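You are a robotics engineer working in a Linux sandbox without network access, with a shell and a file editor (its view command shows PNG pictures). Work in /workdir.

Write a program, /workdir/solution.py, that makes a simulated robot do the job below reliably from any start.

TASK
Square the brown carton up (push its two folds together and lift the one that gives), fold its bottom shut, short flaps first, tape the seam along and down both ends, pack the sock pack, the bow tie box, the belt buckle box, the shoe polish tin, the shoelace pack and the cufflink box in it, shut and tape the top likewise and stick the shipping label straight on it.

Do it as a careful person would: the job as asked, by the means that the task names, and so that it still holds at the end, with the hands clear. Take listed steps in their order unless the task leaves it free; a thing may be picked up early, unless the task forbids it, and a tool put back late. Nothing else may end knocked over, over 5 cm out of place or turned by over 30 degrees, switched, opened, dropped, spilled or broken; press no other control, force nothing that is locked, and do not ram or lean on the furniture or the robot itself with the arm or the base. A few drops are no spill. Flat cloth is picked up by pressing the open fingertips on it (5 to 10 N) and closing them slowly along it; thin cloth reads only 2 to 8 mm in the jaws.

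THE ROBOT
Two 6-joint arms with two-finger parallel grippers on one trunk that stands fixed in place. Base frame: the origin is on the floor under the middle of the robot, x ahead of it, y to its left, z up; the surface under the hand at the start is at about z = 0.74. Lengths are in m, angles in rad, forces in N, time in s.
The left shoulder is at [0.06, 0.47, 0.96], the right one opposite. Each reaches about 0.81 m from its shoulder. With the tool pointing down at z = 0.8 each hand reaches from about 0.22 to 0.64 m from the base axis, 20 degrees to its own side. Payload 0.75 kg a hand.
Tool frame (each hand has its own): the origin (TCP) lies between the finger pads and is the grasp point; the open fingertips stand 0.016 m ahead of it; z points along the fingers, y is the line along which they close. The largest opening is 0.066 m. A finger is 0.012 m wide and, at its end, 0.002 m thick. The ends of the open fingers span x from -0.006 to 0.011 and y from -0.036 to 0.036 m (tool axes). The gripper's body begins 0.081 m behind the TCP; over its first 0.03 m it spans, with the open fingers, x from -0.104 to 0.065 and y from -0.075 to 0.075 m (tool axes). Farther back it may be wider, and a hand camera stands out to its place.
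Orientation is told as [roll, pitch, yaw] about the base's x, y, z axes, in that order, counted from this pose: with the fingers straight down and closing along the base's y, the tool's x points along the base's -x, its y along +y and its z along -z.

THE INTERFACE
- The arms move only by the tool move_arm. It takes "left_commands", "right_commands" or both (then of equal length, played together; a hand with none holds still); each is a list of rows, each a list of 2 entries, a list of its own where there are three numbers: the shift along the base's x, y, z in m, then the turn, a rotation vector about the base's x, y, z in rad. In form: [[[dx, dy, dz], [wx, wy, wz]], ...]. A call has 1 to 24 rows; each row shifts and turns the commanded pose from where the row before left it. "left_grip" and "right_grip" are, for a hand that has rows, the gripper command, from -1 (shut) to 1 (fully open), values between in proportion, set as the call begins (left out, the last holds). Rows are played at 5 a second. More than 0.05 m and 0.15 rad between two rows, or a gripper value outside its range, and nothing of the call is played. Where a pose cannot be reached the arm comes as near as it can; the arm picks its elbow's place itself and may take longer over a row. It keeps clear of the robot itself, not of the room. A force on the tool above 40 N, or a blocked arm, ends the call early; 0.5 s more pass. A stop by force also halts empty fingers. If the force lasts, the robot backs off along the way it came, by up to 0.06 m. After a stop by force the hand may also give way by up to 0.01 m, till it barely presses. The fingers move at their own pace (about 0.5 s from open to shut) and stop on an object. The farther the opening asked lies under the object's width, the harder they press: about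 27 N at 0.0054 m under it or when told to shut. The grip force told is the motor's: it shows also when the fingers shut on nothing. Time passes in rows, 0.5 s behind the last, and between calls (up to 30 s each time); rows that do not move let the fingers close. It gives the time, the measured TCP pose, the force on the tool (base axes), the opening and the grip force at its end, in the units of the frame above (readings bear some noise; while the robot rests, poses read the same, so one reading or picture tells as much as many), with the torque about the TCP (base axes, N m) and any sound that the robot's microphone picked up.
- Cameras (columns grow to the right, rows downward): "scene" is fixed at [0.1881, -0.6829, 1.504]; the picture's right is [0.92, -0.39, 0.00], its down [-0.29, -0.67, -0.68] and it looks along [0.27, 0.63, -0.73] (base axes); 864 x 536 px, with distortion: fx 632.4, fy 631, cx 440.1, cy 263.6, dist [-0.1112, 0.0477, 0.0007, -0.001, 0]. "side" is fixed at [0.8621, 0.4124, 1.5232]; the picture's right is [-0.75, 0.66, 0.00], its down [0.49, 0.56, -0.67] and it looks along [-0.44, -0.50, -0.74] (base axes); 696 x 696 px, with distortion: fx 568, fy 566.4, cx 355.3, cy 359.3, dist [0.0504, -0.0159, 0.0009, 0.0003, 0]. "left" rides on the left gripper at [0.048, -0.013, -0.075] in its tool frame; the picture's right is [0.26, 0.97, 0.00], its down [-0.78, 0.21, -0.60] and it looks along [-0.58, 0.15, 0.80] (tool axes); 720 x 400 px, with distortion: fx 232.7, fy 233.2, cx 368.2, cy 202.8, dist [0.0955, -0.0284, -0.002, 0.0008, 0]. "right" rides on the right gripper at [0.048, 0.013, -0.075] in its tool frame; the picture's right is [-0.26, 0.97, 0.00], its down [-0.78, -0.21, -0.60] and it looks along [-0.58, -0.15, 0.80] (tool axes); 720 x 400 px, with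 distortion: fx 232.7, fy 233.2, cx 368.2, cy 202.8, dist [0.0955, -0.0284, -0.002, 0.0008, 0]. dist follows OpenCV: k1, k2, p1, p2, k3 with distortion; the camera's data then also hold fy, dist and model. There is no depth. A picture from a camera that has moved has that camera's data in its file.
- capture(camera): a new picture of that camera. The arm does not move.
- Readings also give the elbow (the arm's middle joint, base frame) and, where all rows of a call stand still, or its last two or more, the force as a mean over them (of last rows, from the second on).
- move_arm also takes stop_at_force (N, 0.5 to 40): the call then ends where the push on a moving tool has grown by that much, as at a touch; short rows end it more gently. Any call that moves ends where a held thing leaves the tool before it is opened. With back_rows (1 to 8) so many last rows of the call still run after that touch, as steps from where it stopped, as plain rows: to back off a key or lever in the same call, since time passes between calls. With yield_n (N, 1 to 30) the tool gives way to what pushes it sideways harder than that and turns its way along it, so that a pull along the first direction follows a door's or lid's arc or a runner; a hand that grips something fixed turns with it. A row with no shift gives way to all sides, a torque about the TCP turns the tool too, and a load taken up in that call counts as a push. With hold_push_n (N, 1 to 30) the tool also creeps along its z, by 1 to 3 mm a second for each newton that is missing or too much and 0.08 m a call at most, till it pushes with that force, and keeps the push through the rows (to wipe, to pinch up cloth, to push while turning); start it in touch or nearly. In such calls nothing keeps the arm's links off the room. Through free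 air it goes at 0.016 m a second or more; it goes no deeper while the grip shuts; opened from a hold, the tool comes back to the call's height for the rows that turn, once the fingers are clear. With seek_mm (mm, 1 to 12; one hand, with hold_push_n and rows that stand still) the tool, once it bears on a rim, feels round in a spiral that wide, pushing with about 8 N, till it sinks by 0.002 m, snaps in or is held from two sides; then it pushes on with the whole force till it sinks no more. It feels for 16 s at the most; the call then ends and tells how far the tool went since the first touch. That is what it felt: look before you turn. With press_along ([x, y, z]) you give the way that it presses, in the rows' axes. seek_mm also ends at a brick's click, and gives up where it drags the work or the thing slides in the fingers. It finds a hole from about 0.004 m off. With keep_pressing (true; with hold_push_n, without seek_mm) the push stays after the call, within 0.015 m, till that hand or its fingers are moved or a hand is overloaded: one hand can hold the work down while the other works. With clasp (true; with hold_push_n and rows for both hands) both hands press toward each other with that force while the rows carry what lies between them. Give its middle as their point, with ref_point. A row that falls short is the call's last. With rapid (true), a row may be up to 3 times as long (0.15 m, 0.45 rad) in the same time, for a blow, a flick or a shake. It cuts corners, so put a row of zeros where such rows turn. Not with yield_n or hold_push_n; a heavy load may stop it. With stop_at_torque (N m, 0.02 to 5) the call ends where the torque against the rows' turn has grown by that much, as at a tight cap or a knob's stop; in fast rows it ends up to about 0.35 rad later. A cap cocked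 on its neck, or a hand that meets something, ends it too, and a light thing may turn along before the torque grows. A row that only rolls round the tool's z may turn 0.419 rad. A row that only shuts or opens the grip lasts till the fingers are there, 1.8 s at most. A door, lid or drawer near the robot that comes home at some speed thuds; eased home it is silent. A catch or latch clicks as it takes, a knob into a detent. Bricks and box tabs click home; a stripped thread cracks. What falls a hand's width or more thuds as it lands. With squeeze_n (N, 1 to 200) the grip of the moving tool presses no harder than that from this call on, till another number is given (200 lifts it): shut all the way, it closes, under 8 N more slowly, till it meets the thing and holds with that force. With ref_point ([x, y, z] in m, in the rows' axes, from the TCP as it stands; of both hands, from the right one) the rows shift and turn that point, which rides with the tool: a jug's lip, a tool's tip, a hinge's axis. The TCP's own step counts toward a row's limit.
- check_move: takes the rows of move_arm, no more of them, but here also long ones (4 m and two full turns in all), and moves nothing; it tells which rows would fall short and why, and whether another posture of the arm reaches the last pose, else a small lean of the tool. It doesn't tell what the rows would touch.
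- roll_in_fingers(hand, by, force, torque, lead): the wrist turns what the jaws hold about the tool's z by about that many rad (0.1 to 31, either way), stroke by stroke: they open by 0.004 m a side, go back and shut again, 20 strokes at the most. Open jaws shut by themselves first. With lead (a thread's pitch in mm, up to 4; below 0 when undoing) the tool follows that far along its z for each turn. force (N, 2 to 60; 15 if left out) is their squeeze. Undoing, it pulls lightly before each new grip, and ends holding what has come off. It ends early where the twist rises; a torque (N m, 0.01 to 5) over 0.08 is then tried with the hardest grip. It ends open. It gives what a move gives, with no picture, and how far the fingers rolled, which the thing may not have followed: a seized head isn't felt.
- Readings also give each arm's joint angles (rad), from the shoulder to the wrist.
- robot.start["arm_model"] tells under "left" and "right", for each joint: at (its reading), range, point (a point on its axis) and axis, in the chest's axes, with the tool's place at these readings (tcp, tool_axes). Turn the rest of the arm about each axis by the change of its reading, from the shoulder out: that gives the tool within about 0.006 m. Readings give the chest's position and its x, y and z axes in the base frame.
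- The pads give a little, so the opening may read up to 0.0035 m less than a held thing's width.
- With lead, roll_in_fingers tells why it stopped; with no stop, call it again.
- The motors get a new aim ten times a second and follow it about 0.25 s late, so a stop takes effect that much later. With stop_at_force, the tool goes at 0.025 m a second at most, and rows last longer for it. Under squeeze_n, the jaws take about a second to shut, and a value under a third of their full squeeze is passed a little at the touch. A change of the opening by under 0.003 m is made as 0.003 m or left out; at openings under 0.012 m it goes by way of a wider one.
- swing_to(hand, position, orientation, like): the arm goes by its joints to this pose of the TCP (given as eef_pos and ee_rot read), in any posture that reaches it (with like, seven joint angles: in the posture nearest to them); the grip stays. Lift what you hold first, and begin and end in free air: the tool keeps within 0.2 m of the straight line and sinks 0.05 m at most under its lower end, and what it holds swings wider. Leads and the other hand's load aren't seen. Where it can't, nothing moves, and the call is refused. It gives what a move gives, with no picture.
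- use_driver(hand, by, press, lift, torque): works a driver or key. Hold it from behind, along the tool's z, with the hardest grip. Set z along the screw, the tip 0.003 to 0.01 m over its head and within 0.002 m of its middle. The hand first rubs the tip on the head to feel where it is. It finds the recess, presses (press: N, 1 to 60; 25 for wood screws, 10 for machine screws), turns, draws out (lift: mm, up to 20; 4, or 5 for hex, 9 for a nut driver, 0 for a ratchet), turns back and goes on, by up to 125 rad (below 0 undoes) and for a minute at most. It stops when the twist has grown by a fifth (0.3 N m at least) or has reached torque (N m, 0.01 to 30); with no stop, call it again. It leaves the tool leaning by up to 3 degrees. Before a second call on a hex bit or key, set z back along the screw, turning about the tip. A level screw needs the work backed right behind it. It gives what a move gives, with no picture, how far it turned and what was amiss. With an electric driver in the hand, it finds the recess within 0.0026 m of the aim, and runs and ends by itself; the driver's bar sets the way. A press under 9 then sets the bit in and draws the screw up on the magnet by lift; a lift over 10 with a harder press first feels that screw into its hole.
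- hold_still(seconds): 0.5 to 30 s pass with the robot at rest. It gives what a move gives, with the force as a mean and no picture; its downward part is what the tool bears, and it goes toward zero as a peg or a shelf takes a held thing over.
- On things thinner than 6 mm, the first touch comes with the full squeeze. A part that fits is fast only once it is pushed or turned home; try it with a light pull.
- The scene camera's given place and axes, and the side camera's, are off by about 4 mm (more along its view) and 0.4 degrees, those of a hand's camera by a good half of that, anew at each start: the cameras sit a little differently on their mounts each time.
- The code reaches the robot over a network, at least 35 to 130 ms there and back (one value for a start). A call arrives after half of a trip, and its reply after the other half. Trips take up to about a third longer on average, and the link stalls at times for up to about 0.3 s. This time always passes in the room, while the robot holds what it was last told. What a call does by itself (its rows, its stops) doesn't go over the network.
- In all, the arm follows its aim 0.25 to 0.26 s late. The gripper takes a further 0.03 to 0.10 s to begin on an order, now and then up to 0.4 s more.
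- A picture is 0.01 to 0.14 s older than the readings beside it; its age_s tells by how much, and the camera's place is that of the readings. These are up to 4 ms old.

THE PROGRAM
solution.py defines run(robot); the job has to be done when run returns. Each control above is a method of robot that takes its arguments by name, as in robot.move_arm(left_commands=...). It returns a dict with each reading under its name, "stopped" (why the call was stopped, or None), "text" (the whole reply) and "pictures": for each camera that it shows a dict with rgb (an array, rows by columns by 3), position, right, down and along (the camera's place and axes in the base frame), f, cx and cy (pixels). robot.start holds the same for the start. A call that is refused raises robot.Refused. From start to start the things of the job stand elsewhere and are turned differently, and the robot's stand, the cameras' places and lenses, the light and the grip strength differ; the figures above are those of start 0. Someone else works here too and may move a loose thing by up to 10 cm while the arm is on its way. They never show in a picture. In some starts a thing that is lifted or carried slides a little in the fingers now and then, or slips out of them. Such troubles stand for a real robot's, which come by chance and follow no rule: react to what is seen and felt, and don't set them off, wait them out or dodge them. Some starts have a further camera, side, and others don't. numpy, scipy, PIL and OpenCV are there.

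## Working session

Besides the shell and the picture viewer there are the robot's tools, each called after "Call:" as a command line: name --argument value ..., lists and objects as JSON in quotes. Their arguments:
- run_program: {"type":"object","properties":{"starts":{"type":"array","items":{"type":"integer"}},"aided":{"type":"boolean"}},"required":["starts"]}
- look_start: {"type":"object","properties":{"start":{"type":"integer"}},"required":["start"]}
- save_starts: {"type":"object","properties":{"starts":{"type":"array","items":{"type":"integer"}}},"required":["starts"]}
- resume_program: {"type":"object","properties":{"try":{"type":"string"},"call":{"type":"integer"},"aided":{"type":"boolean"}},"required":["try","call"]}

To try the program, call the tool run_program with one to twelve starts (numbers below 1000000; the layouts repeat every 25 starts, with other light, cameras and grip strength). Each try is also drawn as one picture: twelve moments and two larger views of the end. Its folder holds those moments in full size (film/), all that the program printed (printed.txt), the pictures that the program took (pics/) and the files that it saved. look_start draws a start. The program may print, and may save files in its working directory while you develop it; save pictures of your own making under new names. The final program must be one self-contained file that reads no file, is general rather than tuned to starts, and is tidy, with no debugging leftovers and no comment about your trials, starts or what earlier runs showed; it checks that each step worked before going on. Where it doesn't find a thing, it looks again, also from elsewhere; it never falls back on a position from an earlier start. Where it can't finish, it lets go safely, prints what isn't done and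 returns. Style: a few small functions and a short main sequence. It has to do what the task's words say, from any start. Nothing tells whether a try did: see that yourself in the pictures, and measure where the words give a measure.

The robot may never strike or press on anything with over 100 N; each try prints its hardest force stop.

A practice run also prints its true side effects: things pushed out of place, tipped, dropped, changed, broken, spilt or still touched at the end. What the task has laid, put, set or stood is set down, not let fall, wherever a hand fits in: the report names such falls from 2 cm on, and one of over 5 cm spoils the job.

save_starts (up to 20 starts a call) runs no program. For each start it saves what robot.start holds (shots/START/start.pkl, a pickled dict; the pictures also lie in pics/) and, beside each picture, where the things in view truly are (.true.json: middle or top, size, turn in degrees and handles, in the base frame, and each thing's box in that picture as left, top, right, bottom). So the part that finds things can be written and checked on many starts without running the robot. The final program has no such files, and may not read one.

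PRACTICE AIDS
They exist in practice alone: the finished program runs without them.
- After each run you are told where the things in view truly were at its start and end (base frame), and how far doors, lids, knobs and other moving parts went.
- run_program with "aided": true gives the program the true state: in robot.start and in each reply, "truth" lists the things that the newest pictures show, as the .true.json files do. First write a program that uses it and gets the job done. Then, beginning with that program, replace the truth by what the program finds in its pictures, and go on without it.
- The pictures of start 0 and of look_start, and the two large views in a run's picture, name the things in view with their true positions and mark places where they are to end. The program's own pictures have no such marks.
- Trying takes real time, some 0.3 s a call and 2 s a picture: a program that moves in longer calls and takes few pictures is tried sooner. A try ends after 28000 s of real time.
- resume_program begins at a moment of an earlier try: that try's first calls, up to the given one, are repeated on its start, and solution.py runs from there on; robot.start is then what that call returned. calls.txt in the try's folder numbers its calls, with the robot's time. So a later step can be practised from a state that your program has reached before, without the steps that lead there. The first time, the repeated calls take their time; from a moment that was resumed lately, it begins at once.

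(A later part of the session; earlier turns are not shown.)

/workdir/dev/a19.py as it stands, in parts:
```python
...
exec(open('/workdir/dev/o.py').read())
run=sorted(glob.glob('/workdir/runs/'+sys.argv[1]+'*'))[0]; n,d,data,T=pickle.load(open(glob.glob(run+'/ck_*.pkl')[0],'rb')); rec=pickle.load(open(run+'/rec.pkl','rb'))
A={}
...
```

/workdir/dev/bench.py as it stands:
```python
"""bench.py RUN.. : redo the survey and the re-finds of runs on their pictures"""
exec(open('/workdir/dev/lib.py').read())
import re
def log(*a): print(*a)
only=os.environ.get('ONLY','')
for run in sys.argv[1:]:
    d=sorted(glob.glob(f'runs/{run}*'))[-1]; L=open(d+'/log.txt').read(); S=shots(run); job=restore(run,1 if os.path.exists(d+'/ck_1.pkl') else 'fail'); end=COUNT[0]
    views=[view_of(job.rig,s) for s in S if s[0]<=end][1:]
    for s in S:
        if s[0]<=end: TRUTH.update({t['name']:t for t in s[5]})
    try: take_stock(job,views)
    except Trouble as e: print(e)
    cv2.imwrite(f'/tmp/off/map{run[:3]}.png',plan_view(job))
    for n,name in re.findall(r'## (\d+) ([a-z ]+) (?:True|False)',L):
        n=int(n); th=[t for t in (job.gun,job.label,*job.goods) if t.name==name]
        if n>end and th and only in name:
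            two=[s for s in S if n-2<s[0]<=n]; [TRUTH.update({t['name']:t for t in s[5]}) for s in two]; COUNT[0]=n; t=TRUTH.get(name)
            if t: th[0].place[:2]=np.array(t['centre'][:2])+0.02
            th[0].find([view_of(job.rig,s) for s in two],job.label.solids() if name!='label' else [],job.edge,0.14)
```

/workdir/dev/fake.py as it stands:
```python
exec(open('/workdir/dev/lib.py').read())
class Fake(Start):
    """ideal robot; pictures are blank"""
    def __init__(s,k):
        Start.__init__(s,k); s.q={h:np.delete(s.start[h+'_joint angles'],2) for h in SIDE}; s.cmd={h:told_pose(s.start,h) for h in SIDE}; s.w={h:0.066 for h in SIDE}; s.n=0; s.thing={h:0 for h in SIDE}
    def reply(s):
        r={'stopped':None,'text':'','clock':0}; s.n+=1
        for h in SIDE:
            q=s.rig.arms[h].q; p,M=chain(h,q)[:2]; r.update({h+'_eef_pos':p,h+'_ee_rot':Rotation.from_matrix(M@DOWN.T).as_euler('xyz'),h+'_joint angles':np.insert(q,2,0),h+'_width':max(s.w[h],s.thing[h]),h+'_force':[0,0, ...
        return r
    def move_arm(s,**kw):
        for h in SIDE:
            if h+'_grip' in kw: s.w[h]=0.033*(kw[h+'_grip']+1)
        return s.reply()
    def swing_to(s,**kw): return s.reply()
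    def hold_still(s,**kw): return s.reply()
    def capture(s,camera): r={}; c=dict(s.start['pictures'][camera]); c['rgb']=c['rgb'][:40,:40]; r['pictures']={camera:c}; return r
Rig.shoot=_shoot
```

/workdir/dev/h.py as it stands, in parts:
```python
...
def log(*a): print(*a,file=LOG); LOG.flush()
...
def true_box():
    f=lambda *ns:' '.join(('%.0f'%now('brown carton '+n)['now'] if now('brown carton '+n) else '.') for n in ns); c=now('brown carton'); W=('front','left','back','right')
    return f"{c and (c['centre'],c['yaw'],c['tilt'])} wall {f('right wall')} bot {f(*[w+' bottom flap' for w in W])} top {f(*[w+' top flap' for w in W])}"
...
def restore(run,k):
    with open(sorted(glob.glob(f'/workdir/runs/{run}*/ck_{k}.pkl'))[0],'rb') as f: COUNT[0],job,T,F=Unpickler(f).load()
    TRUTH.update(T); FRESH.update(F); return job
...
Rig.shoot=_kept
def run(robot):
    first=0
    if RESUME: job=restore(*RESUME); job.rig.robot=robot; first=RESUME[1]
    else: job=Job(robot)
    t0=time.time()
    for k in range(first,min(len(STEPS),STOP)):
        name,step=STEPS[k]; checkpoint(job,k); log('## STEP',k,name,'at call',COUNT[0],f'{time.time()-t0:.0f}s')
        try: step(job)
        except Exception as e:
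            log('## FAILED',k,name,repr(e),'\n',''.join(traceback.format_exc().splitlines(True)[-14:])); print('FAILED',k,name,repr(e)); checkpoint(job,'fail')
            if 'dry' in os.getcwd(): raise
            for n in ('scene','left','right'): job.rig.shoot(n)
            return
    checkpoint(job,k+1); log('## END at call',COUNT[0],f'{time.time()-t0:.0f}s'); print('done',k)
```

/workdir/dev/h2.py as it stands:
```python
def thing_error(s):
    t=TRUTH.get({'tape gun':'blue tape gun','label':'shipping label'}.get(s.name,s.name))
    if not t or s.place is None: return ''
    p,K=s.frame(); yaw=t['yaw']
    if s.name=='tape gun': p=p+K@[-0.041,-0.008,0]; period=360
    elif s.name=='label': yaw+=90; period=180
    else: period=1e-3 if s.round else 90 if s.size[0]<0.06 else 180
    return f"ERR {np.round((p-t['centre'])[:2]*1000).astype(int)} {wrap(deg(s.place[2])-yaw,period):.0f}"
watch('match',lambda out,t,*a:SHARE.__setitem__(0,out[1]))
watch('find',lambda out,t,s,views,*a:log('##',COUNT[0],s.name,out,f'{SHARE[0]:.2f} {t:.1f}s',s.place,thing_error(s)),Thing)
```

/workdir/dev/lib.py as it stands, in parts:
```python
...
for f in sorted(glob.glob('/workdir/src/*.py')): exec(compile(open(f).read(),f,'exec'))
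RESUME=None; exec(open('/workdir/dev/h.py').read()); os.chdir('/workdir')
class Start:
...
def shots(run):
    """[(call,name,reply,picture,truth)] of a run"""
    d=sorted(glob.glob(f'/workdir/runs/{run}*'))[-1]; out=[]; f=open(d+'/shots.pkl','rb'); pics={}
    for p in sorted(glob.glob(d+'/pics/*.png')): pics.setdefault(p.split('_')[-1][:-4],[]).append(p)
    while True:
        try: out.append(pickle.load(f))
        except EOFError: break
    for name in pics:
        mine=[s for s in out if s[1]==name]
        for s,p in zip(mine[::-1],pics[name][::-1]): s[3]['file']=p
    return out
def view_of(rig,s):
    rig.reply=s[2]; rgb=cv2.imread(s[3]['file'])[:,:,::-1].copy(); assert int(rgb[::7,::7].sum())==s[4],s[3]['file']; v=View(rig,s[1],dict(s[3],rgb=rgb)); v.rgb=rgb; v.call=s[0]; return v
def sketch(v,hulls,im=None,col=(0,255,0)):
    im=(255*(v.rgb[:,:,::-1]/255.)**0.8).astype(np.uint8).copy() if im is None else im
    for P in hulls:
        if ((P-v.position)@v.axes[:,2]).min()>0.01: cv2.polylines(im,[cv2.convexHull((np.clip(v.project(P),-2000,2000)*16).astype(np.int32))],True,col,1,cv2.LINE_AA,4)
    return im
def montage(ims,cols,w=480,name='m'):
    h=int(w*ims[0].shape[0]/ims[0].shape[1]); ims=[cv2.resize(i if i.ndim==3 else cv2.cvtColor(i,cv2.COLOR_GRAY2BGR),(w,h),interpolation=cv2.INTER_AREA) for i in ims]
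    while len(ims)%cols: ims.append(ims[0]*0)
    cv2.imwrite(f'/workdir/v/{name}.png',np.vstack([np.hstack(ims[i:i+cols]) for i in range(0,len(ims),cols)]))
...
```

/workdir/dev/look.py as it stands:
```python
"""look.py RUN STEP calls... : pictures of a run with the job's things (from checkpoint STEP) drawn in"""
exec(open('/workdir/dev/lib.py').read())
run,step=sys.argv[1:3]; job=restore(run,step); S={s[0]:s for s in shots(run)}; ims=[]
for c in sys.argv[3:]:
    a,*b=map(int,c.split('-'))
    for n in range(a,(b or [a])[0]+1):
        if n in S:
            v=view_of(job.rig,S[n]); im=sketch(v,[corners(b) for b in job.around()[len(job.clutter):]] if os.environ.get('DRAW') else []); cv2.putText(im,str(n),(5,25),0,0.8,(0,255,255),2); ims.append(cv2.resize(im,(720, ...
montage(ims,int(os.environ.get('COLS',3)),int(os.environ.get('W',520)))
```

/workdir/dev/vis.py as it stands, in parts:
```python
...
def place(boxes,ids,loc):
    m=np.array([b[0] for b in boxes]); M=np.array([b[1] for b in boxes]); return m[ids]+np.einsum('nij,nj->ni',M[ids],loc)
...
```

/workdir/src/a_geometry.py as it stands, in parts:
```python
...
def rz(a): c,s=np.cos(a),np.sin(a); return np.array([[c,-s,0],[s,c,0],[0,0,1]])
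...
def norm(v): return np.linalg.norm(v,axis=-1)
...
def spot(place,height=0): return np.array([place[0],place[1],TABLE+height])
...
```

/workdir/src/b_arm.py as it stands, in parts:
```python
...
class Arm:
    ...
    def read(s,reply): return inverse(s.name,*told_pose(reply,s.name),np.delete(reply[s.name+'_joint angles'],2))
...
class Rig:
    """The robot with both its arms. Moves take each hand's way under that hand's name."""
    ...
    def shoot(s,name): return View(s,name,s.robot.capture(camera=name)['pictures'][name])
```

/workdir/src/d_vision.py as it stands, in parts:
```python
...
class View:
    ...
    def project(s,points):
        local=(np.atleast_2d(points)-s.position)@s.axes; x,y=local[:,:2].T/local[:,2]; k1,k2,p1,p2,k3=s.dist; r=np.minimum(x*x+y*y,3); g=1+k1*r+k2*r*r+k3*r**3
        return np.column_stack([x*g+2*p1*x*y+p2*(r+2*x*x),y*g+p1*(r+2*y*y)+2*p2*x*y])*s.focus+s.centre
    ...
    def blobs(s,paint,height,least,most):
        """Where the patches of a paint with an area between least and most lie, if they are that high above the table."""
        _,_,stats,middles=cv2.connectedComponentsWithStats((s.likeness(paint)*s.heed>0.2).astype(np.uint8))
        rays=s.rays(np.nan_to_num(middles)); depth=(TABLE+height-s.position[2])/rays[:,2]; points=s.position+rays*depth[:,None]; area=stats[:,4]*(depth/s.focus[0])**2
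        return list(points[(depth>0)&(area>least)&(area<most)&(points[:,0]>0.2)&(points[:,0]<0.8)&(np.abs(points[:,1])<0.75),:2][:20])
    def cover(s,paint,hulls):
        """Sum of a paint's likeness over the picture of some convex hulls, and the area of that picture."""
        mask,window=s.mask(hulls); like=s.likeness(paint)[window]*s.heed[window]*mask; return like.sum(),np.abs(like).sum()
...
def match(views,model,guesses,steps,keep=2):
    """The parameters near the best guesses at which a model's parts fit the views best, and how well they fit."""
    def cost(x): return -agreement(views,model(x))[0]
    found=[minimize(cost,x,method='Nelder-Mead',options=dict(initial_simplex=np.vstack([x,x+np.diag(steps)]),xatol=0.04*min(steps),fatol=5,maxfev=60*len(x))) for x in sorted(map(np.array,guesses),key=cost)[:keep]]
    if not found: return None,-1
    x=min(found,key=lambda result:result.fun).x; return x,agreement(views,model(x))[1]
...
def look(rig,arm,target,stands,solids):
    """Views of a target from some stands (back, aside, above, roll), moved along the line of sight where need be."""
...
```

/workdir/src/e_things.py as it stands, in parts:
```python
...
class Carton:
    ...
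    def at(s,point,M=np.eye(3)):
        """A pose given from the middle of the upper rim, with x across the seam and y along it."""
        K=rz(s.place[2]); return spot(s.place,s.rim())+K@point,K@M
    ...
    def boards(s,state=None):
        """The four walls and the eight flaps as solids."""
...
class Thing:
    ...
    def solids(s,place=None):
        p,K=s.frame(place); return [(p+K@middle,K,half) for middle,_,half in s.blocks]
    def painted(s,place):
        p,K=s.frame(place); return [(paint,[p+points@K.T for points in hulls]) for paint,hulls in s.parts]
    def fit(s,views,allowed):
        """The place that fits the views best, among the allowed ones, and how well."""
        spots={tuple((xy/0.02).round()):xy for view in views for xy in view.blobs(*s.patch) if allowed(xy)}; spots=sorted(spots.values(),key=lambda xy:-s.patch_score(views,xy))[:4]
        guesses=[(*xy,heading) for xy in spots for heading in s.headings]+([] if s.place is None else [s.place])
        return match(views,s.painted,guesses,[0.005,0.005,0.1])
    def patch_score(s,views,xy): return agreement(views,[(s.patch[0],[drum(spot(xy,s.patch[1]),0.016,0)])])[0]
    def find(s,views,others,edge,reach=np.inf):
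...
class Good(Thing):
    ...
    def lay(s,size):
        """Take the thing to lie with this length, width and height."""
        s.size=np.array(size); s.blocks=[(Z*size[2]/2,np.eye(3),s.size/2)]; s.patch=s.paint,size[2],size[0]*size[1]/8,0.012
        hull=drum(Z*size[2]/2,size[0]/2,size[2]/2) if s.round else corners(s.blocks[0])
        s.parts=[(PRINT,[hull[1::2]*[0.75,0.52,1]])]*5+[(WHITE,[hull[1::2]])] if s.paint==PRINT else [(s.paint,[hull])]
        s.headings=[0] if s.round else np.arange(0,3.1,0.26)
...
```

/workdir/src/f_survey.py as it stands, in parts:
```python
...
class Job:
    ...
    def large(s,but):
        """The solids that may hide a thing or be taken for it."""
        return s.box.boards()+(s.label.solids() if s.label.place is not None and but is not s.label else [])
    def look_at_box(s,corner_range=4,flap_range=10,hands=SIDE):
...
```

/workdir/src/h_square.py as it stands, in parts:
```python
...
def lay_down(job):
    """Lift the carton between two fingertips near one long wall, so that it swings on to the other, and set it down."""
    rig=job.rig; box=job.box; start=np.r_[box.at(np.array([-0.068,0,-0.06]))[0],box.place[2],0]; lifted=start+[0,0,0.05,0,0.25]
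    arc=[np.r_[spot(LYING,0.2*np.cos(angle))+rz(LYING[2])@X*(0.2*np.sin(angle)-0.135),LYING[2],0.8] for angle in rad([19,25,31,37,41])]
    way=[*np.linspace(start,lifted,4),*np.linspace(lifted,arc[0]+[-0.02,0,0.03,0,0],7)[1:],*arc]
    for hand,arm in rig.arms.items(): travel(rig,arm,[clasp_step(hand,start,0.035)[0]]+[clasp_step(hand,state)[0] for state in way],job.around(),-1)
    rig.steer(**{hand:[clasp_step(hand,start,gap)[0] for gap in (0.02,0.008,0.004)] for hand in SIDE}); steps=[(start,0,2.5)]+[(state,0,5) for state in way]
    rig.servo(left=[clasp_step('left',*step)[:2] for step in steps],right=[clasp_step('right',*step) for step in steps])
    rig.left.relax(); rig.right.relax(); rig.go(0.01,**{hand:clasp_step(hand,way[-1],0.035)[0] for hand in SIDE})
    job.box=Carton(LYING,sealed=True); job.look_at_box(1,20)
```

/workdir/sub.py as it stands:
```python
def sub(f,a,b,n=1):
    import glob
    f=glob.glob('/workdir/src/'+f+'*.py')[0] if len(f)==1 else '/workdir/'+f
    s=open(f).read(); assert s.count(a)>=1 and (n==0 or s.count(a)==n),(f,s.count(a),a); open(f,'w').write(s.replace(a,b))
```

View /workdir/v/m.png

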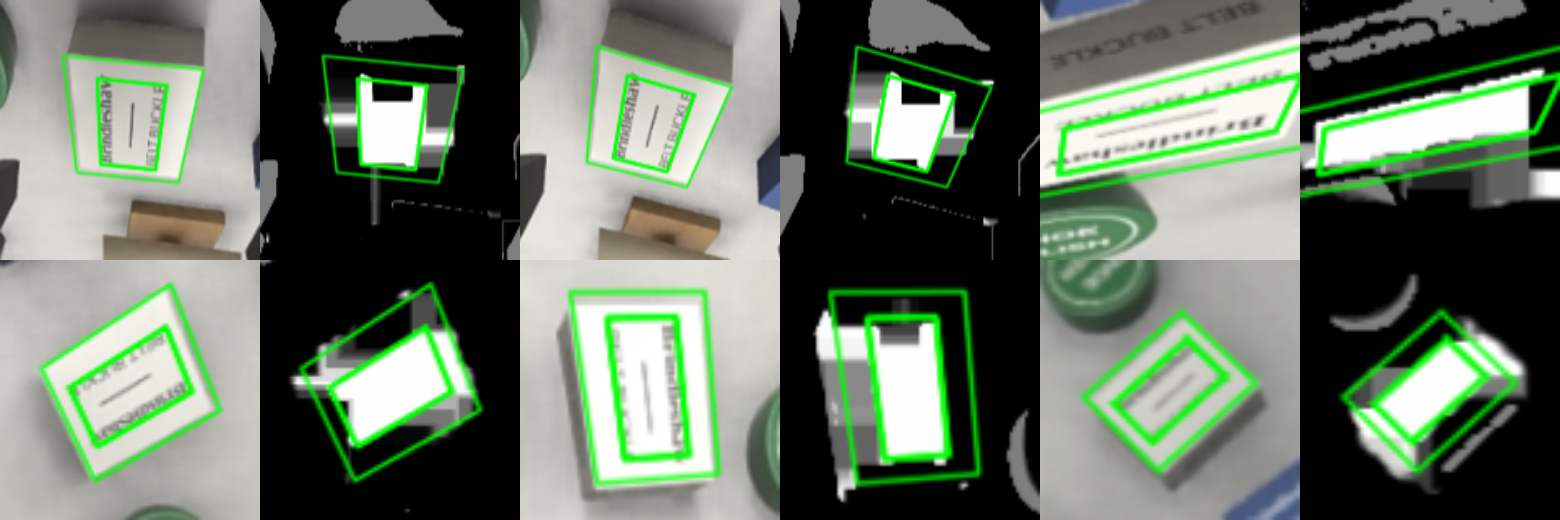

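```bash
cd /workdir; python3 - <<'E'
exec(open('/workdir/sub.py').read())
sub('e',"        return match(views,s.painted,guesses,[0.005,0.005,0.1])\n","        if not guesses: return None,0\n        place,_=match(views,s.painted,guesses,[0.005,0.005,0.1]); return match(views,s.painted,[place]+[(*place[:2],heading) for heading in s.headings],[0.003,0.003,0.1])\n")
sub('f',"return s.box.boards()+(s.label.solids() if s.label.place is not None and but is not s.label else [])","return s.box.boards()+[solid for thing in (s.gun,s.label) if thing.place is not None and thing is not but for solid in thing.solids()]")
E
ONLY=buckle python3 dev/bench.py 066 067; python3 - <<'E'
import cv2,numpy as np
cv2.imwrite('/workdir/v/m.png',np.hstack([cv2.imread(f'/tmp/off/map{k}.png') for k in ('066','067')]))
E
sed -n '/^412 /,/^440 /p' runs/067*/log.txt | cut -c1-120
```

```text
## 57 tape gun True 0.47 3.0s [ 0.635 -0.697  6.08 ] ERR [ 0 -3] -1
## 57 label True 0.66 2.6s [ 0.639 -0.089  0.07 ] ERR [-1 -4] -1
## 57 bow tie box True 0.80 0.8s [ 0.386 -0.155  1.544] ERR [-1 -2] -1
## 57 sock pack True 0.83 0.8s [ 0.343 -0.025  1.609] ERR [ 1 -3] -4
## 57 shoelace pack True 0.78 0.8s [ 0.502 -0.097  0.436] ERR [ 1 -3] 1
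## 57 belt buckle box True 0.52 3.5s [0.447 0.037 1.592] ERR [2 1] -2
## 57 cufflink box True 0.81 0.7s [0.31  0.098 0.21 ] ERR [ 0 -3] 0
## 57 shoe polish tin True 0.67 0.7s [0.543 0.008 0.009] ERR [-3 -2] 0
## 67 tape gun True 0.38 3.8s [ 0.475 -0.435  0.107] ERR [-3 -4] 1
## 67 label True 0.46 3.1s [ 0.59   0.223 -0.012] ERR [ 0 -2] -1
## 67 bow tie box True 0.84 0.9s [0.508 0.16  1.585] ERR [ 1 -2] -1
## 67 sock pack True 0.88 0.9s [0.29  0.183 1.097] ERR [ 1 -1] 1
## 67 shoelace pack True 0.75 0.9s [ 0.603  0.113 -0.012] ERR [ 2 -3] 0
## 67 belt buckle box True 0.58 4.0s [0.392 0.277 1.608] ERR [2 0] -1
## 67 cufflink box True 0.59 0.8s [0.307 0.275 1.487] ERR [2 0] 0
## 67 shoe polish tin True 0.45 0.7s [0.468 0.262 0.099] ERR [ 1 -2] 0
## 578 belt buckle box True 0.45 0.3s [0.389 0.278 0.372] ERR [-1  1] 18
## 582 belt buckle box True 0.89 0.3s [0.388 0.274 1.632] ERR [-2 -3] 1
## 586 belt buckle box True 0.61 0.3s [0.394 0.28  0.358] ERR [4 3] 18
## 591 belt buckle box True 0.91 0.3s [0.39  0.277 1.645] ERR [0 0] 1
## 595 belt buckle box True 0.53 0.3s [0.396 0.279 0.193] ERR [6 2] 8
## 600 belt buckle box True 0.92 0.3s [0.39  0.277 1.608] ERR [0 0] -1
## 604 belt buckle box True 0.58 0.4s [0.393 0.279 0.363] ERR [3 2] 18
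## 609 belt buckle box False 0.00 0.2s [0.41  0.297 0.363] ERR [20 20] 18
412 m r at [ 0.352 -0.498  1.067] err [-2  3 -4] rot [0 2 1] push [0. 0. 0.] w 0.0528 q [-0.09 -0.36  1.92 -0.    1.39  
## STEP 7 lay it down at call 412 316s
413 m l at [0.265 0.11  0.915] err [-2  4  1] rot [10 -3 -1] push [0. 0. 0.] w 0.0 q [ 1.39  0.52  1.58 -0.79  1.59  1.9
414 m l at [ 0.201 -0.035  0.884] err [-1  2 -1] rot [ 5 -3 -3] push [0. 0. 0.] w 0.0 q [ 1.55  0.65  1.38 -0.81  1.23  
415 m r at [ 0.351 -0.5    1.065] err [-3  1 -5] rot [-6  3 -7] push [0. 0. 0.] w 0.0 q [-0.09 -0.36  1.93 -0.01  1.39  
416 m r at [ 0.486 -0.232  0.88 ] err [2 1 3] rot [11  1  4] push [0. 0. 0.] w 0.0 q [0.16 0.72 1.5  1.1  1.43 0.94] F [
417 m l at [ 0.216 -0.044  0.884] err [1 1 0] rot [ 2 -6 -3] push [0. 0. 0.] w 0.0 q [ 1.52  0.68  1.33 -0.82  1.23  2.2
417 m r at [ 0.472 -0.223  0.879] err [0 2 2] rot [8 3 1] push [0. 0. 0.] w 0.0 q [0.18 0.69 1.57 1.11 1.39 0.92] F [10.
418 m l at [ 0.225 -0.051  0.885] err [1 1 0] rot [4 2 1] push [0. 0. 0.] w 0.0 q [ 1.5   0.7   1.28 -0.8   1.24  2.21] 
418 m r at [ 0.463 -0.218  0.877] err [1 0 0] rot [ 5  2 -1] push [0. 0. 0.] w 0.0 q [0.2  0.67 1.62 1.13 1.37 0.9 ] F [
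419 m l at [ 0.225 -0.054  0.885] err [-2  0  0] rot [4 2 0] push [0. 0. 0.] w 0.0 q [ 1.5   0.72  1.25 -0.8   1.24  2.2
419 m r at [ 0.459 -0.217  0.877] err [ 0 -1  0] rot [ 5  2 -4] push [0. 0. 0.] w 0.0 q [0.2  0.66 1.64 1.13 1.36 0.89] 
420 m l at [ 0.23  -0.056  0.885] err [-1  1  0] rot [8 1 3] push [ 2.1 -1.4 -0. ] w 0.0 q [ 1.49  0.73  1.24 -0.8   1.2
420 m r at [ 0.455 -0.214  0.877] err [0 0 0] rot [-4 -2 -7] push [-2.1  1.4 -0. ] w 0.0 q [0.21 0.65 1.66 1.13 1.34 0.8
421 m l at [ 0.229 -0.057  0.884] err [-2 -1  0] rot [-3  2  4] push [ 4.1 -2.8 -0. ] w 0.0 q [ 1.49  0.73  1.24 -0.8   
421 m r at [ 0.455 -0.214  0.877] err [ 0 -1  0] rot [-4 -2 -6] push [-4.1  2.8 -0. ] w 0.0 q [0.21 0.65 1.66 1.13 1.34 
422 m l at [ 0.234 -0.055  0.898] err [ 2  1 -4] rot [ 0 -4  1] push [ 4.1 -2.8 -0. ] w 0.0 q [ 1.47  0.66  1.29 -0.77  
422 m r at [ 0.459 -0.214  0.893] err [ 3  0 -1] rot [0 0 3] push [-4.1  2.8 -0. ] w 0.0 q [0.22 0.62 1.6  1.06 1.37 1.0
423 m l at [ 0.234 -0.055  0.919] err [ 2 -1  1] rot [-6  4  9] push [ 4.1 -2.8 -0. ] w 0.0 q [ 1.45  0.6   1.32 -0.71  
423 m r at [ 0.459 -0.216  0.911] err [ 1 -1 -1] rot [ 2 -4  6] push [-4.1  2.8 -0. ] w 0.0 q [0.23 0.59 1.56 0.99 1.4  
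424 m l at [ 0.234 -0.052  0.935] err [1 1 0] rot [  3  -7 -11] push [ 4.1 -2.8 -0. ] w 0.0 q [ 1.43  0.53  1.37 -0.68  
424 m r at [ 0.459 -0.213  0.93 ] err [0 2 1] rot [-2  1  6] push [-4.1  2.8 -0. ] w 0.0 q [0.25 0.56 1.5  0.93 1.43 1.3
425 m l at [ 0.241 -0.032  0.942] err [-3  0  0] rot [ 0 -1 -2] push [ 3.7 -3.3 -0. ] w 0.0 q [ 1.37  0.39  1.57 -0.61  
425 m r at [ 0.444 -0.221  0.935] err [-2  1 -2] rot [-6  3 -1] push [-3.7  3.3 -0. ] w 0.0 q [0.25 0.45 1.65 0.92 1.33 
426 m l at [ 0.257 -0.012  0.945] err [ 0  1 -2] rot [ 3  3 -1] push [ 3.3 -3.8 -0. ] w 0.0 q [ 1.26  0.28  1.71 -0.41  
426 m r at [ 0.43  -0.228  0.942] err [ 0 -2 -1] rot [-2 -2 -8] push [-3.3  3.8 -0. ] w 0.0 q [0.25 0.34 1.78 0.92 1.24 
427 m l at [0.275 0.005 0.955] err [3 0 2] rot [ 1 -9  7] push [ 2.7 -4.2 -0. ] w 0.0 q [ 1.13  0.22  1.77 -0.04  0.56  
427 m r at [ 0.417 -0.233  0.951] err [ 2 -2  1] rot [ 1 -4 -5] push [-2.7  4.2 -0. ] w 0.0 q [0.26 0.25 1.86 0.91 1.17 
428 m l at [0.288 0.018 0.964] err [ 0 -2  5] rot [-22  -2   1] push [ 2.1 -4.5 -0. ] w 0.0 q [1.   0.2  1.79 0.44 0.6  
428 m r at [ 0.394 -0.226  0.956] err [-7  9  0] rot [-2  7 37] push [-2.1  4.5 -0. ] w 0.0 q [0.3  0.17 1.94 0.89 1.12 
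429 m l at [0.306 0.031 0.966] err [ 1 -1  1] rot [-6  4  2] push [ 1.5 -4.8 -0. ] w 0.0 q [0.88 0.24 1.72 0.68 0.8  0.4
429 m r at [ 0.374 -0.217  0.964] err [-4  8  1] rot [5 0 5] push [-1.5  4.8 -0. ] w 0.0 q [0.36 0.07 2.03 0.91 1.02 2.1
430 m l at [0.319 0.04  0.973] err [-5 -3  2] rot [-9 -1 -6] push [ 0.9 -4.9 -0. ] w 0.0 q [0.78 0.31 1.62 0.78 1.02 0.2
430 m r at [ 0.354 -0.207  0.97 ] err [-3  7  1] rot [ 2 -5  2] push [-0.9  4.9 -0. ] w 0.0 q [ 0.43 -0.01  2.1   0.89  
431 m l at [0.341 0.042 0.942] err [-2 -1  1] rot [-1  0 -3] push [ 0.9 -4.9 -0. ] w 0.0 q [0.75 0.39 1.6  0.81 1.   0.1
431 m r at [ 0.376 -0.202  0.939] err [-1  6 -1] rot [ 2 -4  3] push [-0.9  4.9 -0. ] w 0.0 q [0.41 0.11 2.07 0.95 0.9  
432 m l at [0.362 0.044 0.934] err [-1 -2  1] rot [-4  3 -4] push [ 0.9 -4.9 -0. ] w 0.0 q [0.71 0.44 1.54 0.81 1.03 0.1
432 m r at [ 0.393 -0.203  0.932] err [-1  3  0] rot [6 6 0] push [-0.9  4.9 -0. ] w 0.0 q [0.39 0.18 2.01 0.95 0.91 2.2
433 m l at [0.378 0.045 0.931] err [-2 -4  7] rot [-17   2 -10] push [ 0.9 -4.9 -0. ] w 0.0 q [0.68 0.49 1.49 0.82 1.05 
433 m r at [ 0.411 -0.2    0.921] err [-1  2 -1] rot [1 2 1] push [-0.9  4.9 -0. ] w 0.0 q [0.38 0.24 1.95 0.94 0.91 2.2
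434 m l at [0.399 0.047 0.931] err [ 2 -5 20] rot [-38 -22   8] push [ 0.9 -4.9 -0. ] w 0.0 q [0.65 0.51 1.44 0.83 1.05 
434 m r at [ 0.427 -0.199  0.911] err [-1  0  1] rot [ 1 -3  0] push [-0.9  4.9 -0. ] w 0.0 q [0.37 0.3  1.9  0.95 0.91 
435 m l at [0.416 0.052 0.931] err [ 7 -2 28] rot [-55 -11  26] push [ 0.9 -4.9 -0. ] w 0.0 q [0.62 0.54 1.4  0.85 1.07 
435 m r at [ 0.441 -0.196  0.903] err [1 1 1] rot [ 1 -4  0] push [-0.9  4.9 -0. ] w 0.0 q [0.36 0.35 1.85 0.95 0.92 2.1
436 m l at [0.405 0.082 0.933] err [ 2 -7 30] rot [-58 -37  13] push [0. 0. 0.] w 0.0 q [ 0.58  0.45  1.55  0.87  1.05 -
436 m r at [ 0.452 -0.251  0.9  ] err [-2  1 -1] rot [0 0 3] push [0. 0. 0.] w 0.0 q [0.23 0.35 1.86 0.91 1.01 2.11] F [
437 m l at [0.406 0.14  1.028] err [-5  3 -2] rot [-4 -5 -2] push [0. 0. 0.] w 0.0 q [ 0.55  0.19  1.54  0.55  1.16 -0.7
438 capture left
439 m l at [0.249 0.039 1.033] err [-3  0 -2] rot [-5 -4 -7] push [0. 0. 0.] w 0.0 q [ 1.33  0.15  1.59 -0.51  1.13  0.6
440 capture left
```

View /workdir/v/m.png

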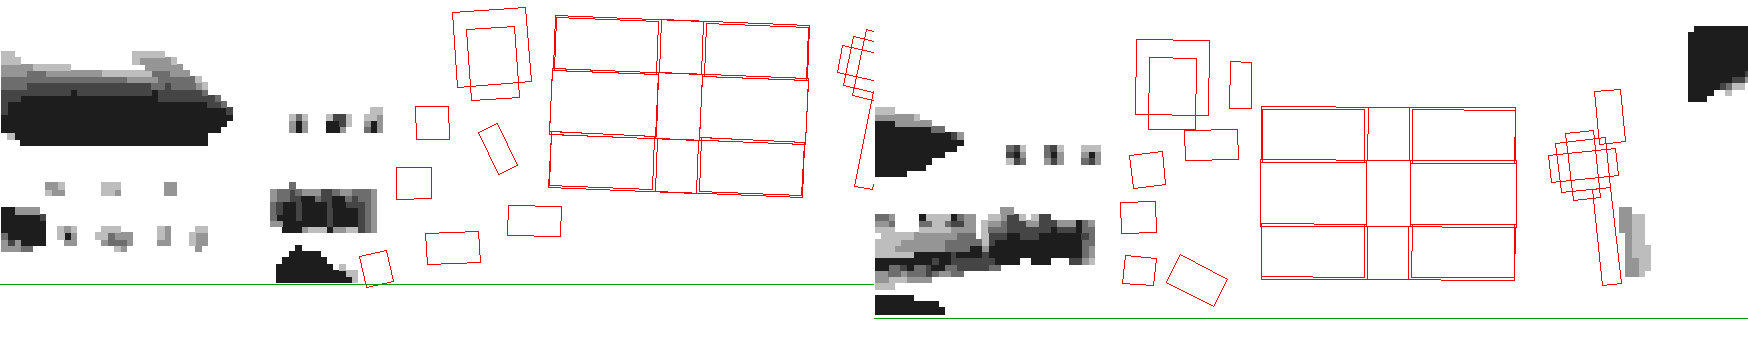

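```bash
cd /workdir; cat > /tmp/x.py <<'E'
exec(open('/workdir/dev/lib.py').read())
job=restore('067',2); S={s[0]:s for s in shots('067')}
b=job.goods[3]; b.paint=PRINT; b.lay(b.size); V=[view_of(job.rig,S[n]) for n in (577,578)]
for pl in (b.place,[0.389,0.278,0.372],[0.389,0.275,1.6]): print(pl,[np.round(v.cover(*p)) for v in V for p in b.painted(np.array(pl))[4:]])
print([np.round(xy,3) for xy in V[0].blobs(*b.patch)])
E
python3 /tmp/x.py
python3 - <<'E'
s=open('/workdir/dev/h.py').read()
s=s.replace("def run(robot):","""_play=Rig.play
def _snapped(s,**paths):
    out=_play(s,**paths); f=sys._getframe(1); names=[]
    while f: names.append(f.f_code.co_name); f=f.f_back
    if SNAP and SNAP.split(':')[0] in names and not {'travel','look_at_box','look_for'}&set(names):
        for cam in (SNAP.split(':')[1:] or ['scene']): s.shoot(cam)
        log('#t',COUNT[0],true_box())
    return out
Rig.play=_snapped
def run(robot):""")
open('/workdir/dev/h.py','w').write(s)
s=open('/workdir/mk').read()
s=s.replace('STOP=${1:-99}"','STOP=${1:-99}; SNAP=\'$SNAP\'"')
open('/workdir/mk','w').write(s)
s=open('/workdir/dev/lib.py').read()
s=s.replace("RESUME=None;","RESUME=None; SNAP='';")
open('/workdir/dev/lib.py','w').write(s)
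E
SNAP=lay_down ./mk 8 067 7; sed -n '412,413p' runs/067*/calls.txt | cut -c1-100
```

```text
[0.392 0.277 1.617] [array([1290., 2058.], dtype=float32), array([-530., 4946.], dtype=float32), array([-53.,  53.], dtype=float32), array([-166.,  166.], dtype=float32)]
[0.389, 0.278, 0.372] [array([1446., 1728.], dtype=float32), array([-366., 4718.], dtype=float32), array([-79.,  79.], dtype=float32), array([-217.,  217.], dtype=float32)]
[0.389, 0.275, 1.6] [array([1020., 2038.], dtype=float32), array([-692., 5116.], dtype=float32), array([-37.,  37.], dtype=float32), array([-179.,  179.], dtype=float32)]
[array([0.391, 0.276])]
412 732.4 s move_arm
413 737.2 s move_arm
```

Call:
resume_program --try "067_start24" --call 412 --aided true

```text
start 24: the program ran to its end; ended at 797 s after 57 calls; force stops 0; side effects: none; picture: runs/068_start24/film.png
truly, at the start (base frame, m): brown carton middle [0.43, -0.035, 0.742], turned -90.0 degrees; sock pack middle [0.289, 0.184, 0.759], turned 62.0 degrees; brown carton inside top [0.383, -0.035, 0.828], turned -90.0 degrees; bow tie box middle [0.507, 0.162, 0.753], turned 92.0 degrees; belt buckle box middle [0.39, 0.277, 0.752], turned -87.0 degrees; shoe polish tin middle [0.467, 0.264, 0.751], turned 97.0 degrees; shoelace pack middle [0.601, 0.116, 0.75], turned -1.0 degrees; cufflink box middle [0.305, 0.275, 0.755], turned -95.0 degrees; shipping label middle [0.59, 0.225, 0.815], turned -90.0 degrees; small sail middle [0.355, 0.381, 0.779], turned -90.0 degrees; small sail middle [0.355, 0.436, 0.779], turned -90.0 degrees; topmast middle [0.49, 0.355, 0.783], turned -70.0 degrees; brown carton front bottom flap middle [0.334, -0.035, 0.742], turned to 0.0 degrees (shut 90.0, open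 0.0); brown carton back bottom flap middle [0.334, -0.205, 0.752], turned to 0.0 degrees (shut 90.0, open 0.0); brown carton left bottom flap middle [0.338, 0.0, 0.749], turned to 0.0 degrees (shut 90.0, open 0.0); brown carton back wall middle [0.43, -0.205, 0.752], turned to 178.0 degrees (shut 90.0, open 0.0)
truly, at the end (base frame, m): brown carton middle [0.367, -0.018, 0.915], turned -71.0 degrees; sock pack middle [0.289, 0.184, 0.759], turned 62.0 degrees; brown carton inside top [0.411, -0.002, 0.829], turned -71.0 degrees; bow tie box middle [0.597, 0.361, 0.753], turned 2.0 degrees; belt buckle box middle [0.39, 0.277, 0.752], turned -87.0 degrees; shoe polish tin middle [0.467, 0.264, 0.751], turned 97.0 degrees; shoelace pack middle [0.624, 0.439, 0.75], turned -55.0 degrees; cufflink box middle [0.305, 0.275, 0.755], turned -95.0 degrees; shipping label middle [0.59, 0.225, 0.815], turned -90.0 degrees; small sail middle [0.355, 0.491, 0.779], turned -90.0 degrees; small sail middle [0.355, 0.436, 0.779], turned -90.0 degrees; small sail middle [0.355, 0.381, 0.779], turned -90.0 degrees; sail stand middle [0.355, 0.435, 0.77], turned -90.0 degrees; blue tape gun middle [0.444, -0.443, 0.769], turned 7.0 degrees; topmast middle [0.49, 0.475, 0.783], turned -90.0 degrees; model cannon middle [0.306, 0.632, 0.751], turned -115.0 degrees
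truly, parts that move: brown carton front bottom flap turns from 90 (shut) to 0 (open) degrees: 0 at the start, -37.6 to 90.6 on the way, 90.5 at the end; brown carton back bottom flap turns from 90 (shut) to 0 (open) degrees: 0 at the start, -43 to 90.6 on the way, 90.5 at the end; brown carton left bottom flap turns from 90 (shut) to 0 (open) degrees: 0 at the start, 0 to 162.3 on the way, 93.8 at the end; brown carton back wall turns from 90 (shut) to 0 (open) degrees: 178 at the start, 45 to 178 on the way, 90.2 at the end; brown carton right wall turns from 90 (shut) to 0 (open) degrees: 2 at the start, 2 to 135 on the way, 89.8 at the end; brown carton back top flap turns from 90 (shut) to 0 (open) degrees: 0 at the start, -1.3 to 1.9 on the way, 1.9 at the end; brown carton right top flap turns from 90 (shut) to 0 (open) degrees: -0 at the start, -0 to -0 on the way, -0 at the end; brown carton left wall turns from 90 (shut) to 0 (open) degrees: 2 at the start, 2 to 135 on the way, 89.8 at the end
done 7
```

```bash
cd /workdir; grep '^#t' runs/068*/log.txt | cut -c1-60 | tail -19; cat > dev/film.py <<'E'
"""film.py RUN CAM FIRST LAST EVERY [x,y,z,r] : crops of a run's captures"""
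exec(open('/workdir/dev/lib.py').read())
run,cam,a,b,every=sys.argv[1:6]; d=sorted(glob.glob(f'runs/{run}*'))[-1]; job=restore(run,sorted(glob.glob(d+'/ck_*.pkl'))[-1].split('ck_')[1][:-4]); ims=[]
for s in [s for s in shots(run) if s[1]==cam and int(a)<=s[0]<=int(b)][::int(every)]:
    v=view_of(job.rig,s); im=sketch(v,[])
    if len(sys.argv)>6:
        *c,r=map(float,sys.argv[6].split(',')); c=np.array(c); p=v.project(c)[0]; R=int(r*v.focus[0]/norm(c-v.position)); im=cv2.resize(cv2.getRectSubPix(im,(2*R,2*R),tuple(map(float,p))),(400,400))
    cv2.putText(im,str(s[0]),(5,28),0,1,(0,255,255),2); ims.append(im)
montage(ims,int(os.environ.get('COLS',6)),int(os.environ.get('W',260)))
E
python3 dev/film.py 068 scene 428 462 1 0.37,-0.07,0.87,0.22
```

```text
#t 420 ([0.334, -0.142, 0.879], -33.0, 90) wall 90 bot 90 96
#t 422 ([0.334, -0.142, 0.879], -33.0, 90) wall 90 bot 90 96
#t 424 ([0.332, -0.141, 0.879], -34.0, 90) wall 90 bot 90 96
#t 426 ([0.332, -0.143, 0.879], -33.0, 90) wall 90 bot 90 96
#t 428 ([0.335, -0.14, 0.896], -34.0, 95) wall 90 bot 90 96 
#t 430 ([0.335, -0.141, 0.918], -34.0, 104) wall 90 bot 90 9
#t 432 ([0.336, -0.138, 0.937], -34.0, 114) wall 90 bot 90 9
#t 434 ([0.332, -0.131, 0.944], -42.0, 117) wall 90 bot 90 9
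#t 436 ([0.332, -0.123, 0.95], -50.0, 122) wall 90 bot 90 96
#t 438 ([0.342, -0.111, 0.965], -59.0, 152) wall 90 bot 90 9
#t 440 ([0.348, -0.103, 0.971], -66.0, 174) wall 90 bot 90 9
#t 442 ([0.361, -0.049, 0.916], -68.0, 179) wall 90 bot 90 9
#t 444 ([0.363, -0.036, 0.915], -67.0, 180) wall 90 bot 90 9
#t 446 ([0.363, -0.036, 0.915], -67.0, 180) wall 90 bot 90 9
#t 448 ([0.363, -0.036, 0.915], -67.0, 180) wall 90 bot 90 9
#t 450 ([0.375, -0.035, 0.917], -68.0, 178) wall 90 bot 90 9
#t 452 ([0.396, -0.033, 0.92], -69.0, 173) wall 90 bot 90 94
#t 454 ([0.412, -0.03, 0.922], -69.0, 169) wall 90 bot 90 94
#t 456 ([0.398, -0.003, 0.939], -68.0, 166) wall 90 bot 90 9
```

View /workdir/v/m.png

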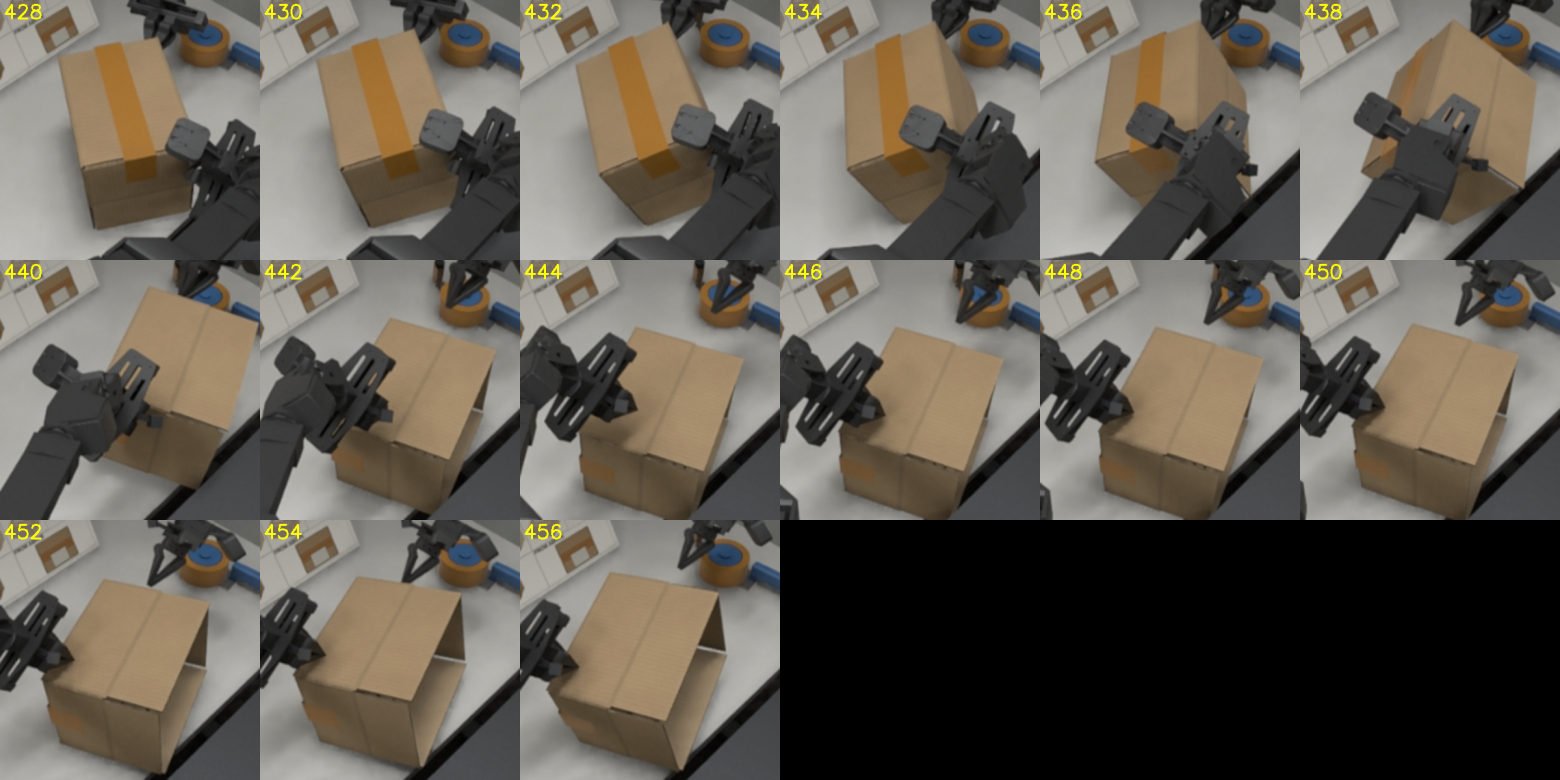

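```bash
cd /workdir; python3 - <<'E'
exec(open('/workdir/sub.py').read())
sub('h',"box.at(np.array([-0.068,0,-0.06]))","box.at(np.array([-0.048,0,-0.06]))")
sub('h',"arc=[np.r_[spot(LYING,0.2*np.cos(angle))+rz(LYING[2])@X*(0.2*np.sin(angle)-0.135),LYING[2],0.8] for angle in rad([19,25,31,37,41])]","arc=[np.r_[spot(LYING,0.188*np.cos(angle))+rz(LYING[2])@X*(0.188*np.sin(angle)-0.13),LYING[2],0.8] for angle in rad([19,26,33,40,45])]")
sub('h',"arc[0]+[-0.02,0,0.03,0,0]","arc[0]+[-0.02,0,0.022,0,0]")
sub('h',"steps=[(start,0,2.5)]+[(state,0,5) for state in way]","steps=[(start,0,3)]+[(state,0,6) for state in way]")
E
python3 dev/dry2.py 24 && SNAP=lay_down ./mk 8 067 7
```

```text
24 ok {'aside': 2, 'slidel': 1} 679 9s
```

Call:
resume_program --try "067_start24" --call 412 --aided true

```text
start 24: the program ran to its end; ended at 795 s after 57 calls; force stops 0; side effects: none; picture: runs/069_start24/film.png
truly, at the start (base frame, m): brown carton middle [0.43, -0.035, 0.742], turned -90.0 degrees; sock pack middle [0.289, 0.184, 0.759], turned 62.0 degrees; brown carton inside top [0.383, -0.035, 0.828], turned -90.0 degrees; bow tie box middle [0.507, 0.162, 0.753], turned 92.0 degrees; belt buckle box middle [0.39, 0.277, 0.752], turned -87.0 degrees; shoe polish tin middle [0.467, 0.264, 0.751], turned 97.0 degrees; shoelace pack middle [0.601, 0.116, 0.75], turned -1.0 degrees; cufflink box middle [0.305, 0.275, 0.755], turned -95.0 degrees; shipping label middle [0.59, 0.225, 0.815], turned -90.0 degrees; small sail middle [0.355, 0.381, 0.779], turned -90.0 degrees; small sail middle [0.355, 0.436, 0.779], turned -90.0 degrees; topmast middle [0.49, 0.355, 0.783], turned -70.0 degrees; brown carton front bottom flap middle [0.334,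 -0.035, 0.742], turned to 0.0 degrees (shut 90.0, open 0.0); brown carton back bottom flap middle [0.334, -0.205, 0.752], turned to 0.0 degrees (shut 90.0, open 0.0); brown carton left bottom flap middle [0.338, 0.0, 0.749], turned to 0.0 degrees (shut 90.0, open 0.0); brown carton back wall middle [0.43, -0.205, 0.752], turned to 178.0 degrees (shut 90.0, open 0.0)
truly, at the end (base frame, m): brown carton middle [0.437, -0.076, 0.915], turned -80.0 degrees; sock pack middle [0.289, 0.184, 0.759], turned 62.0 degrees; bow tie box middle [0.597, 0.361, 0.753], turned 2.0 degrees; belt buckle box middle [0.39, 0.277, 0.752], turned -87.0 degrees; shoe polish tin middle [0.467, 0.264, 0.751], turned 97.0 degrees; shoelace pack middle [0.624, 0.439, 0.75], turned -55.0 degrees; cufflink box middle [0.305, 0.275, 0.755], turned -95.0 degrees; shipping label middle [0.59, 0.225, 0.815], turned -90.0 degrees; small sail middle [0.355, 0.491, 0.779], turned -90.0 degrees; small sail middle [0.355, 0.436, 0.779], turned -90.0 degrees; small sail middle [0.355, 0.381, 0.779], turned -90.0 degrees; sail stand middle [0.355, 0.435, 0.77], turned -90.0 degrees; blue tape gun middle [0.444, -0.443, 0.769], turned 7.0 degrees; topmast middle [0.49, 0.475, 0.783], turned -90.0 degrees; model cannon middle [0.306, 0.632, 0.751], turned -115.0 degrees; topmast middle [0.49, 0.415, 0.783], turned -80.0 degrees
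truly, parts that move: brown carton front bottom flap turns from 90 (shut) to 0 (open) degrees: 0 at the start, 0 to 90.5 on the way, 90.5 at the end; brown carton back bottom flap turns from 90 (shut) to 0 (open) degrees: 0 at the start, 0 to 90.6 on the way, 90.5 at the end; brown carton left bottom flap turns from 90 (shut) to 0 (open) degrees: 0 at the start, 0 to 96 on the way, 94.2 at the end; brown carton back wall turns from 90 (shut) to 0 (open) degrees: 178 at the start, 90.2 to 178 on the way, 90.2 at the end; brown carton left wall turns from 90 (shut) to 0 (open) degrees: 89.8 at the start, 89.8 to 89.8 on the way, 89.8 at the end; brown carton left top flap turns from 90 (shut) to 0 (open) degrees: 0.3 at the start, 0.3 to 0.9 on the way, 0.9 at the end; brown carton back top flap turns from 90 (shut) to 0 (open) degrees: 1.9 at the start, 1.9 to 1.9 on the way, 1.9 at the end; brown carton front top flap turns from 90 (shut) to 0 (open) degrees: -0.5 at the start, -0.5 to -0.2 on the way, -0.2 at the end
done 7
```

```bash
cd /workdir; grep '^#t' runs/069*/log.txt | cut -c1-46 | tail -18; ./lg 069; python3 dev/film.py 069 scene 434 462 1 0.37,-0.07,0.87,0.22
```

```text
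#t 422 ([0.334, -0.142, 0.879], -33.0, 90) wal
#t 424 ([0.332, -0.142, 0.879], -33.0, 90) wal
#t 426 ([0.332, -0.142, 0.88], -34.0, 90) wall
#t 428 ([0.335, -0.141, 0.895], -34.0, 95) wal
#t 430 ([0.337, -0.141, 0.924], -34.0, 107) wa
#t 432 ([0.339, -0.135, 0.949], -34.0, 121) wa
#t 434 ([0.332, -0.128, 0.955], -42.0, 127) wa
#t 436 ([0.33, -0.12, 0.959], -50.0, 132) wall
#t 438 ([0.338, -0.108, 0.973], -57.0, 156) wa
#t 440 ([0.343, -0.099, 0.977], -65.0, 166) wa
#t 442 ([0.34, -0.094, 0.978], -73.0, 167) wal
#t 444 ([0.337, -0.091, 0.982], -80.0, 166) wa
#t 446 ([0.357, -0.09, 0.959], -81.0, 166) wal
#t 448 ([0.379, -0.086, 0.95], -80.0, 166) wal
#t 450 ([0.4, -0.082, 0.94], -81.0, 168) wall 
#t 452 ([0.422, -0.078, 0.927], -81.0, 175) wa
#t 454 ([0.438, -0.076, 0.917], -80.0, 179) wa
#t 456 ([0.437, -0.076, 0.915], -80.0, 180) wa
runs/069_start24
## STEP 7 lay it down at call 412 0s
## 469 box True 0.88 2s [ 0.438 -0.079] 10.4 c91 [2 0 0 0] ERR [ 1 -2  0] 0.4 | ([0.437, -0.076, 0.915], -80.0, 180) wall 90 bot 90 94 90 93 top -0 1 . 0
## END at call 469 39s
```

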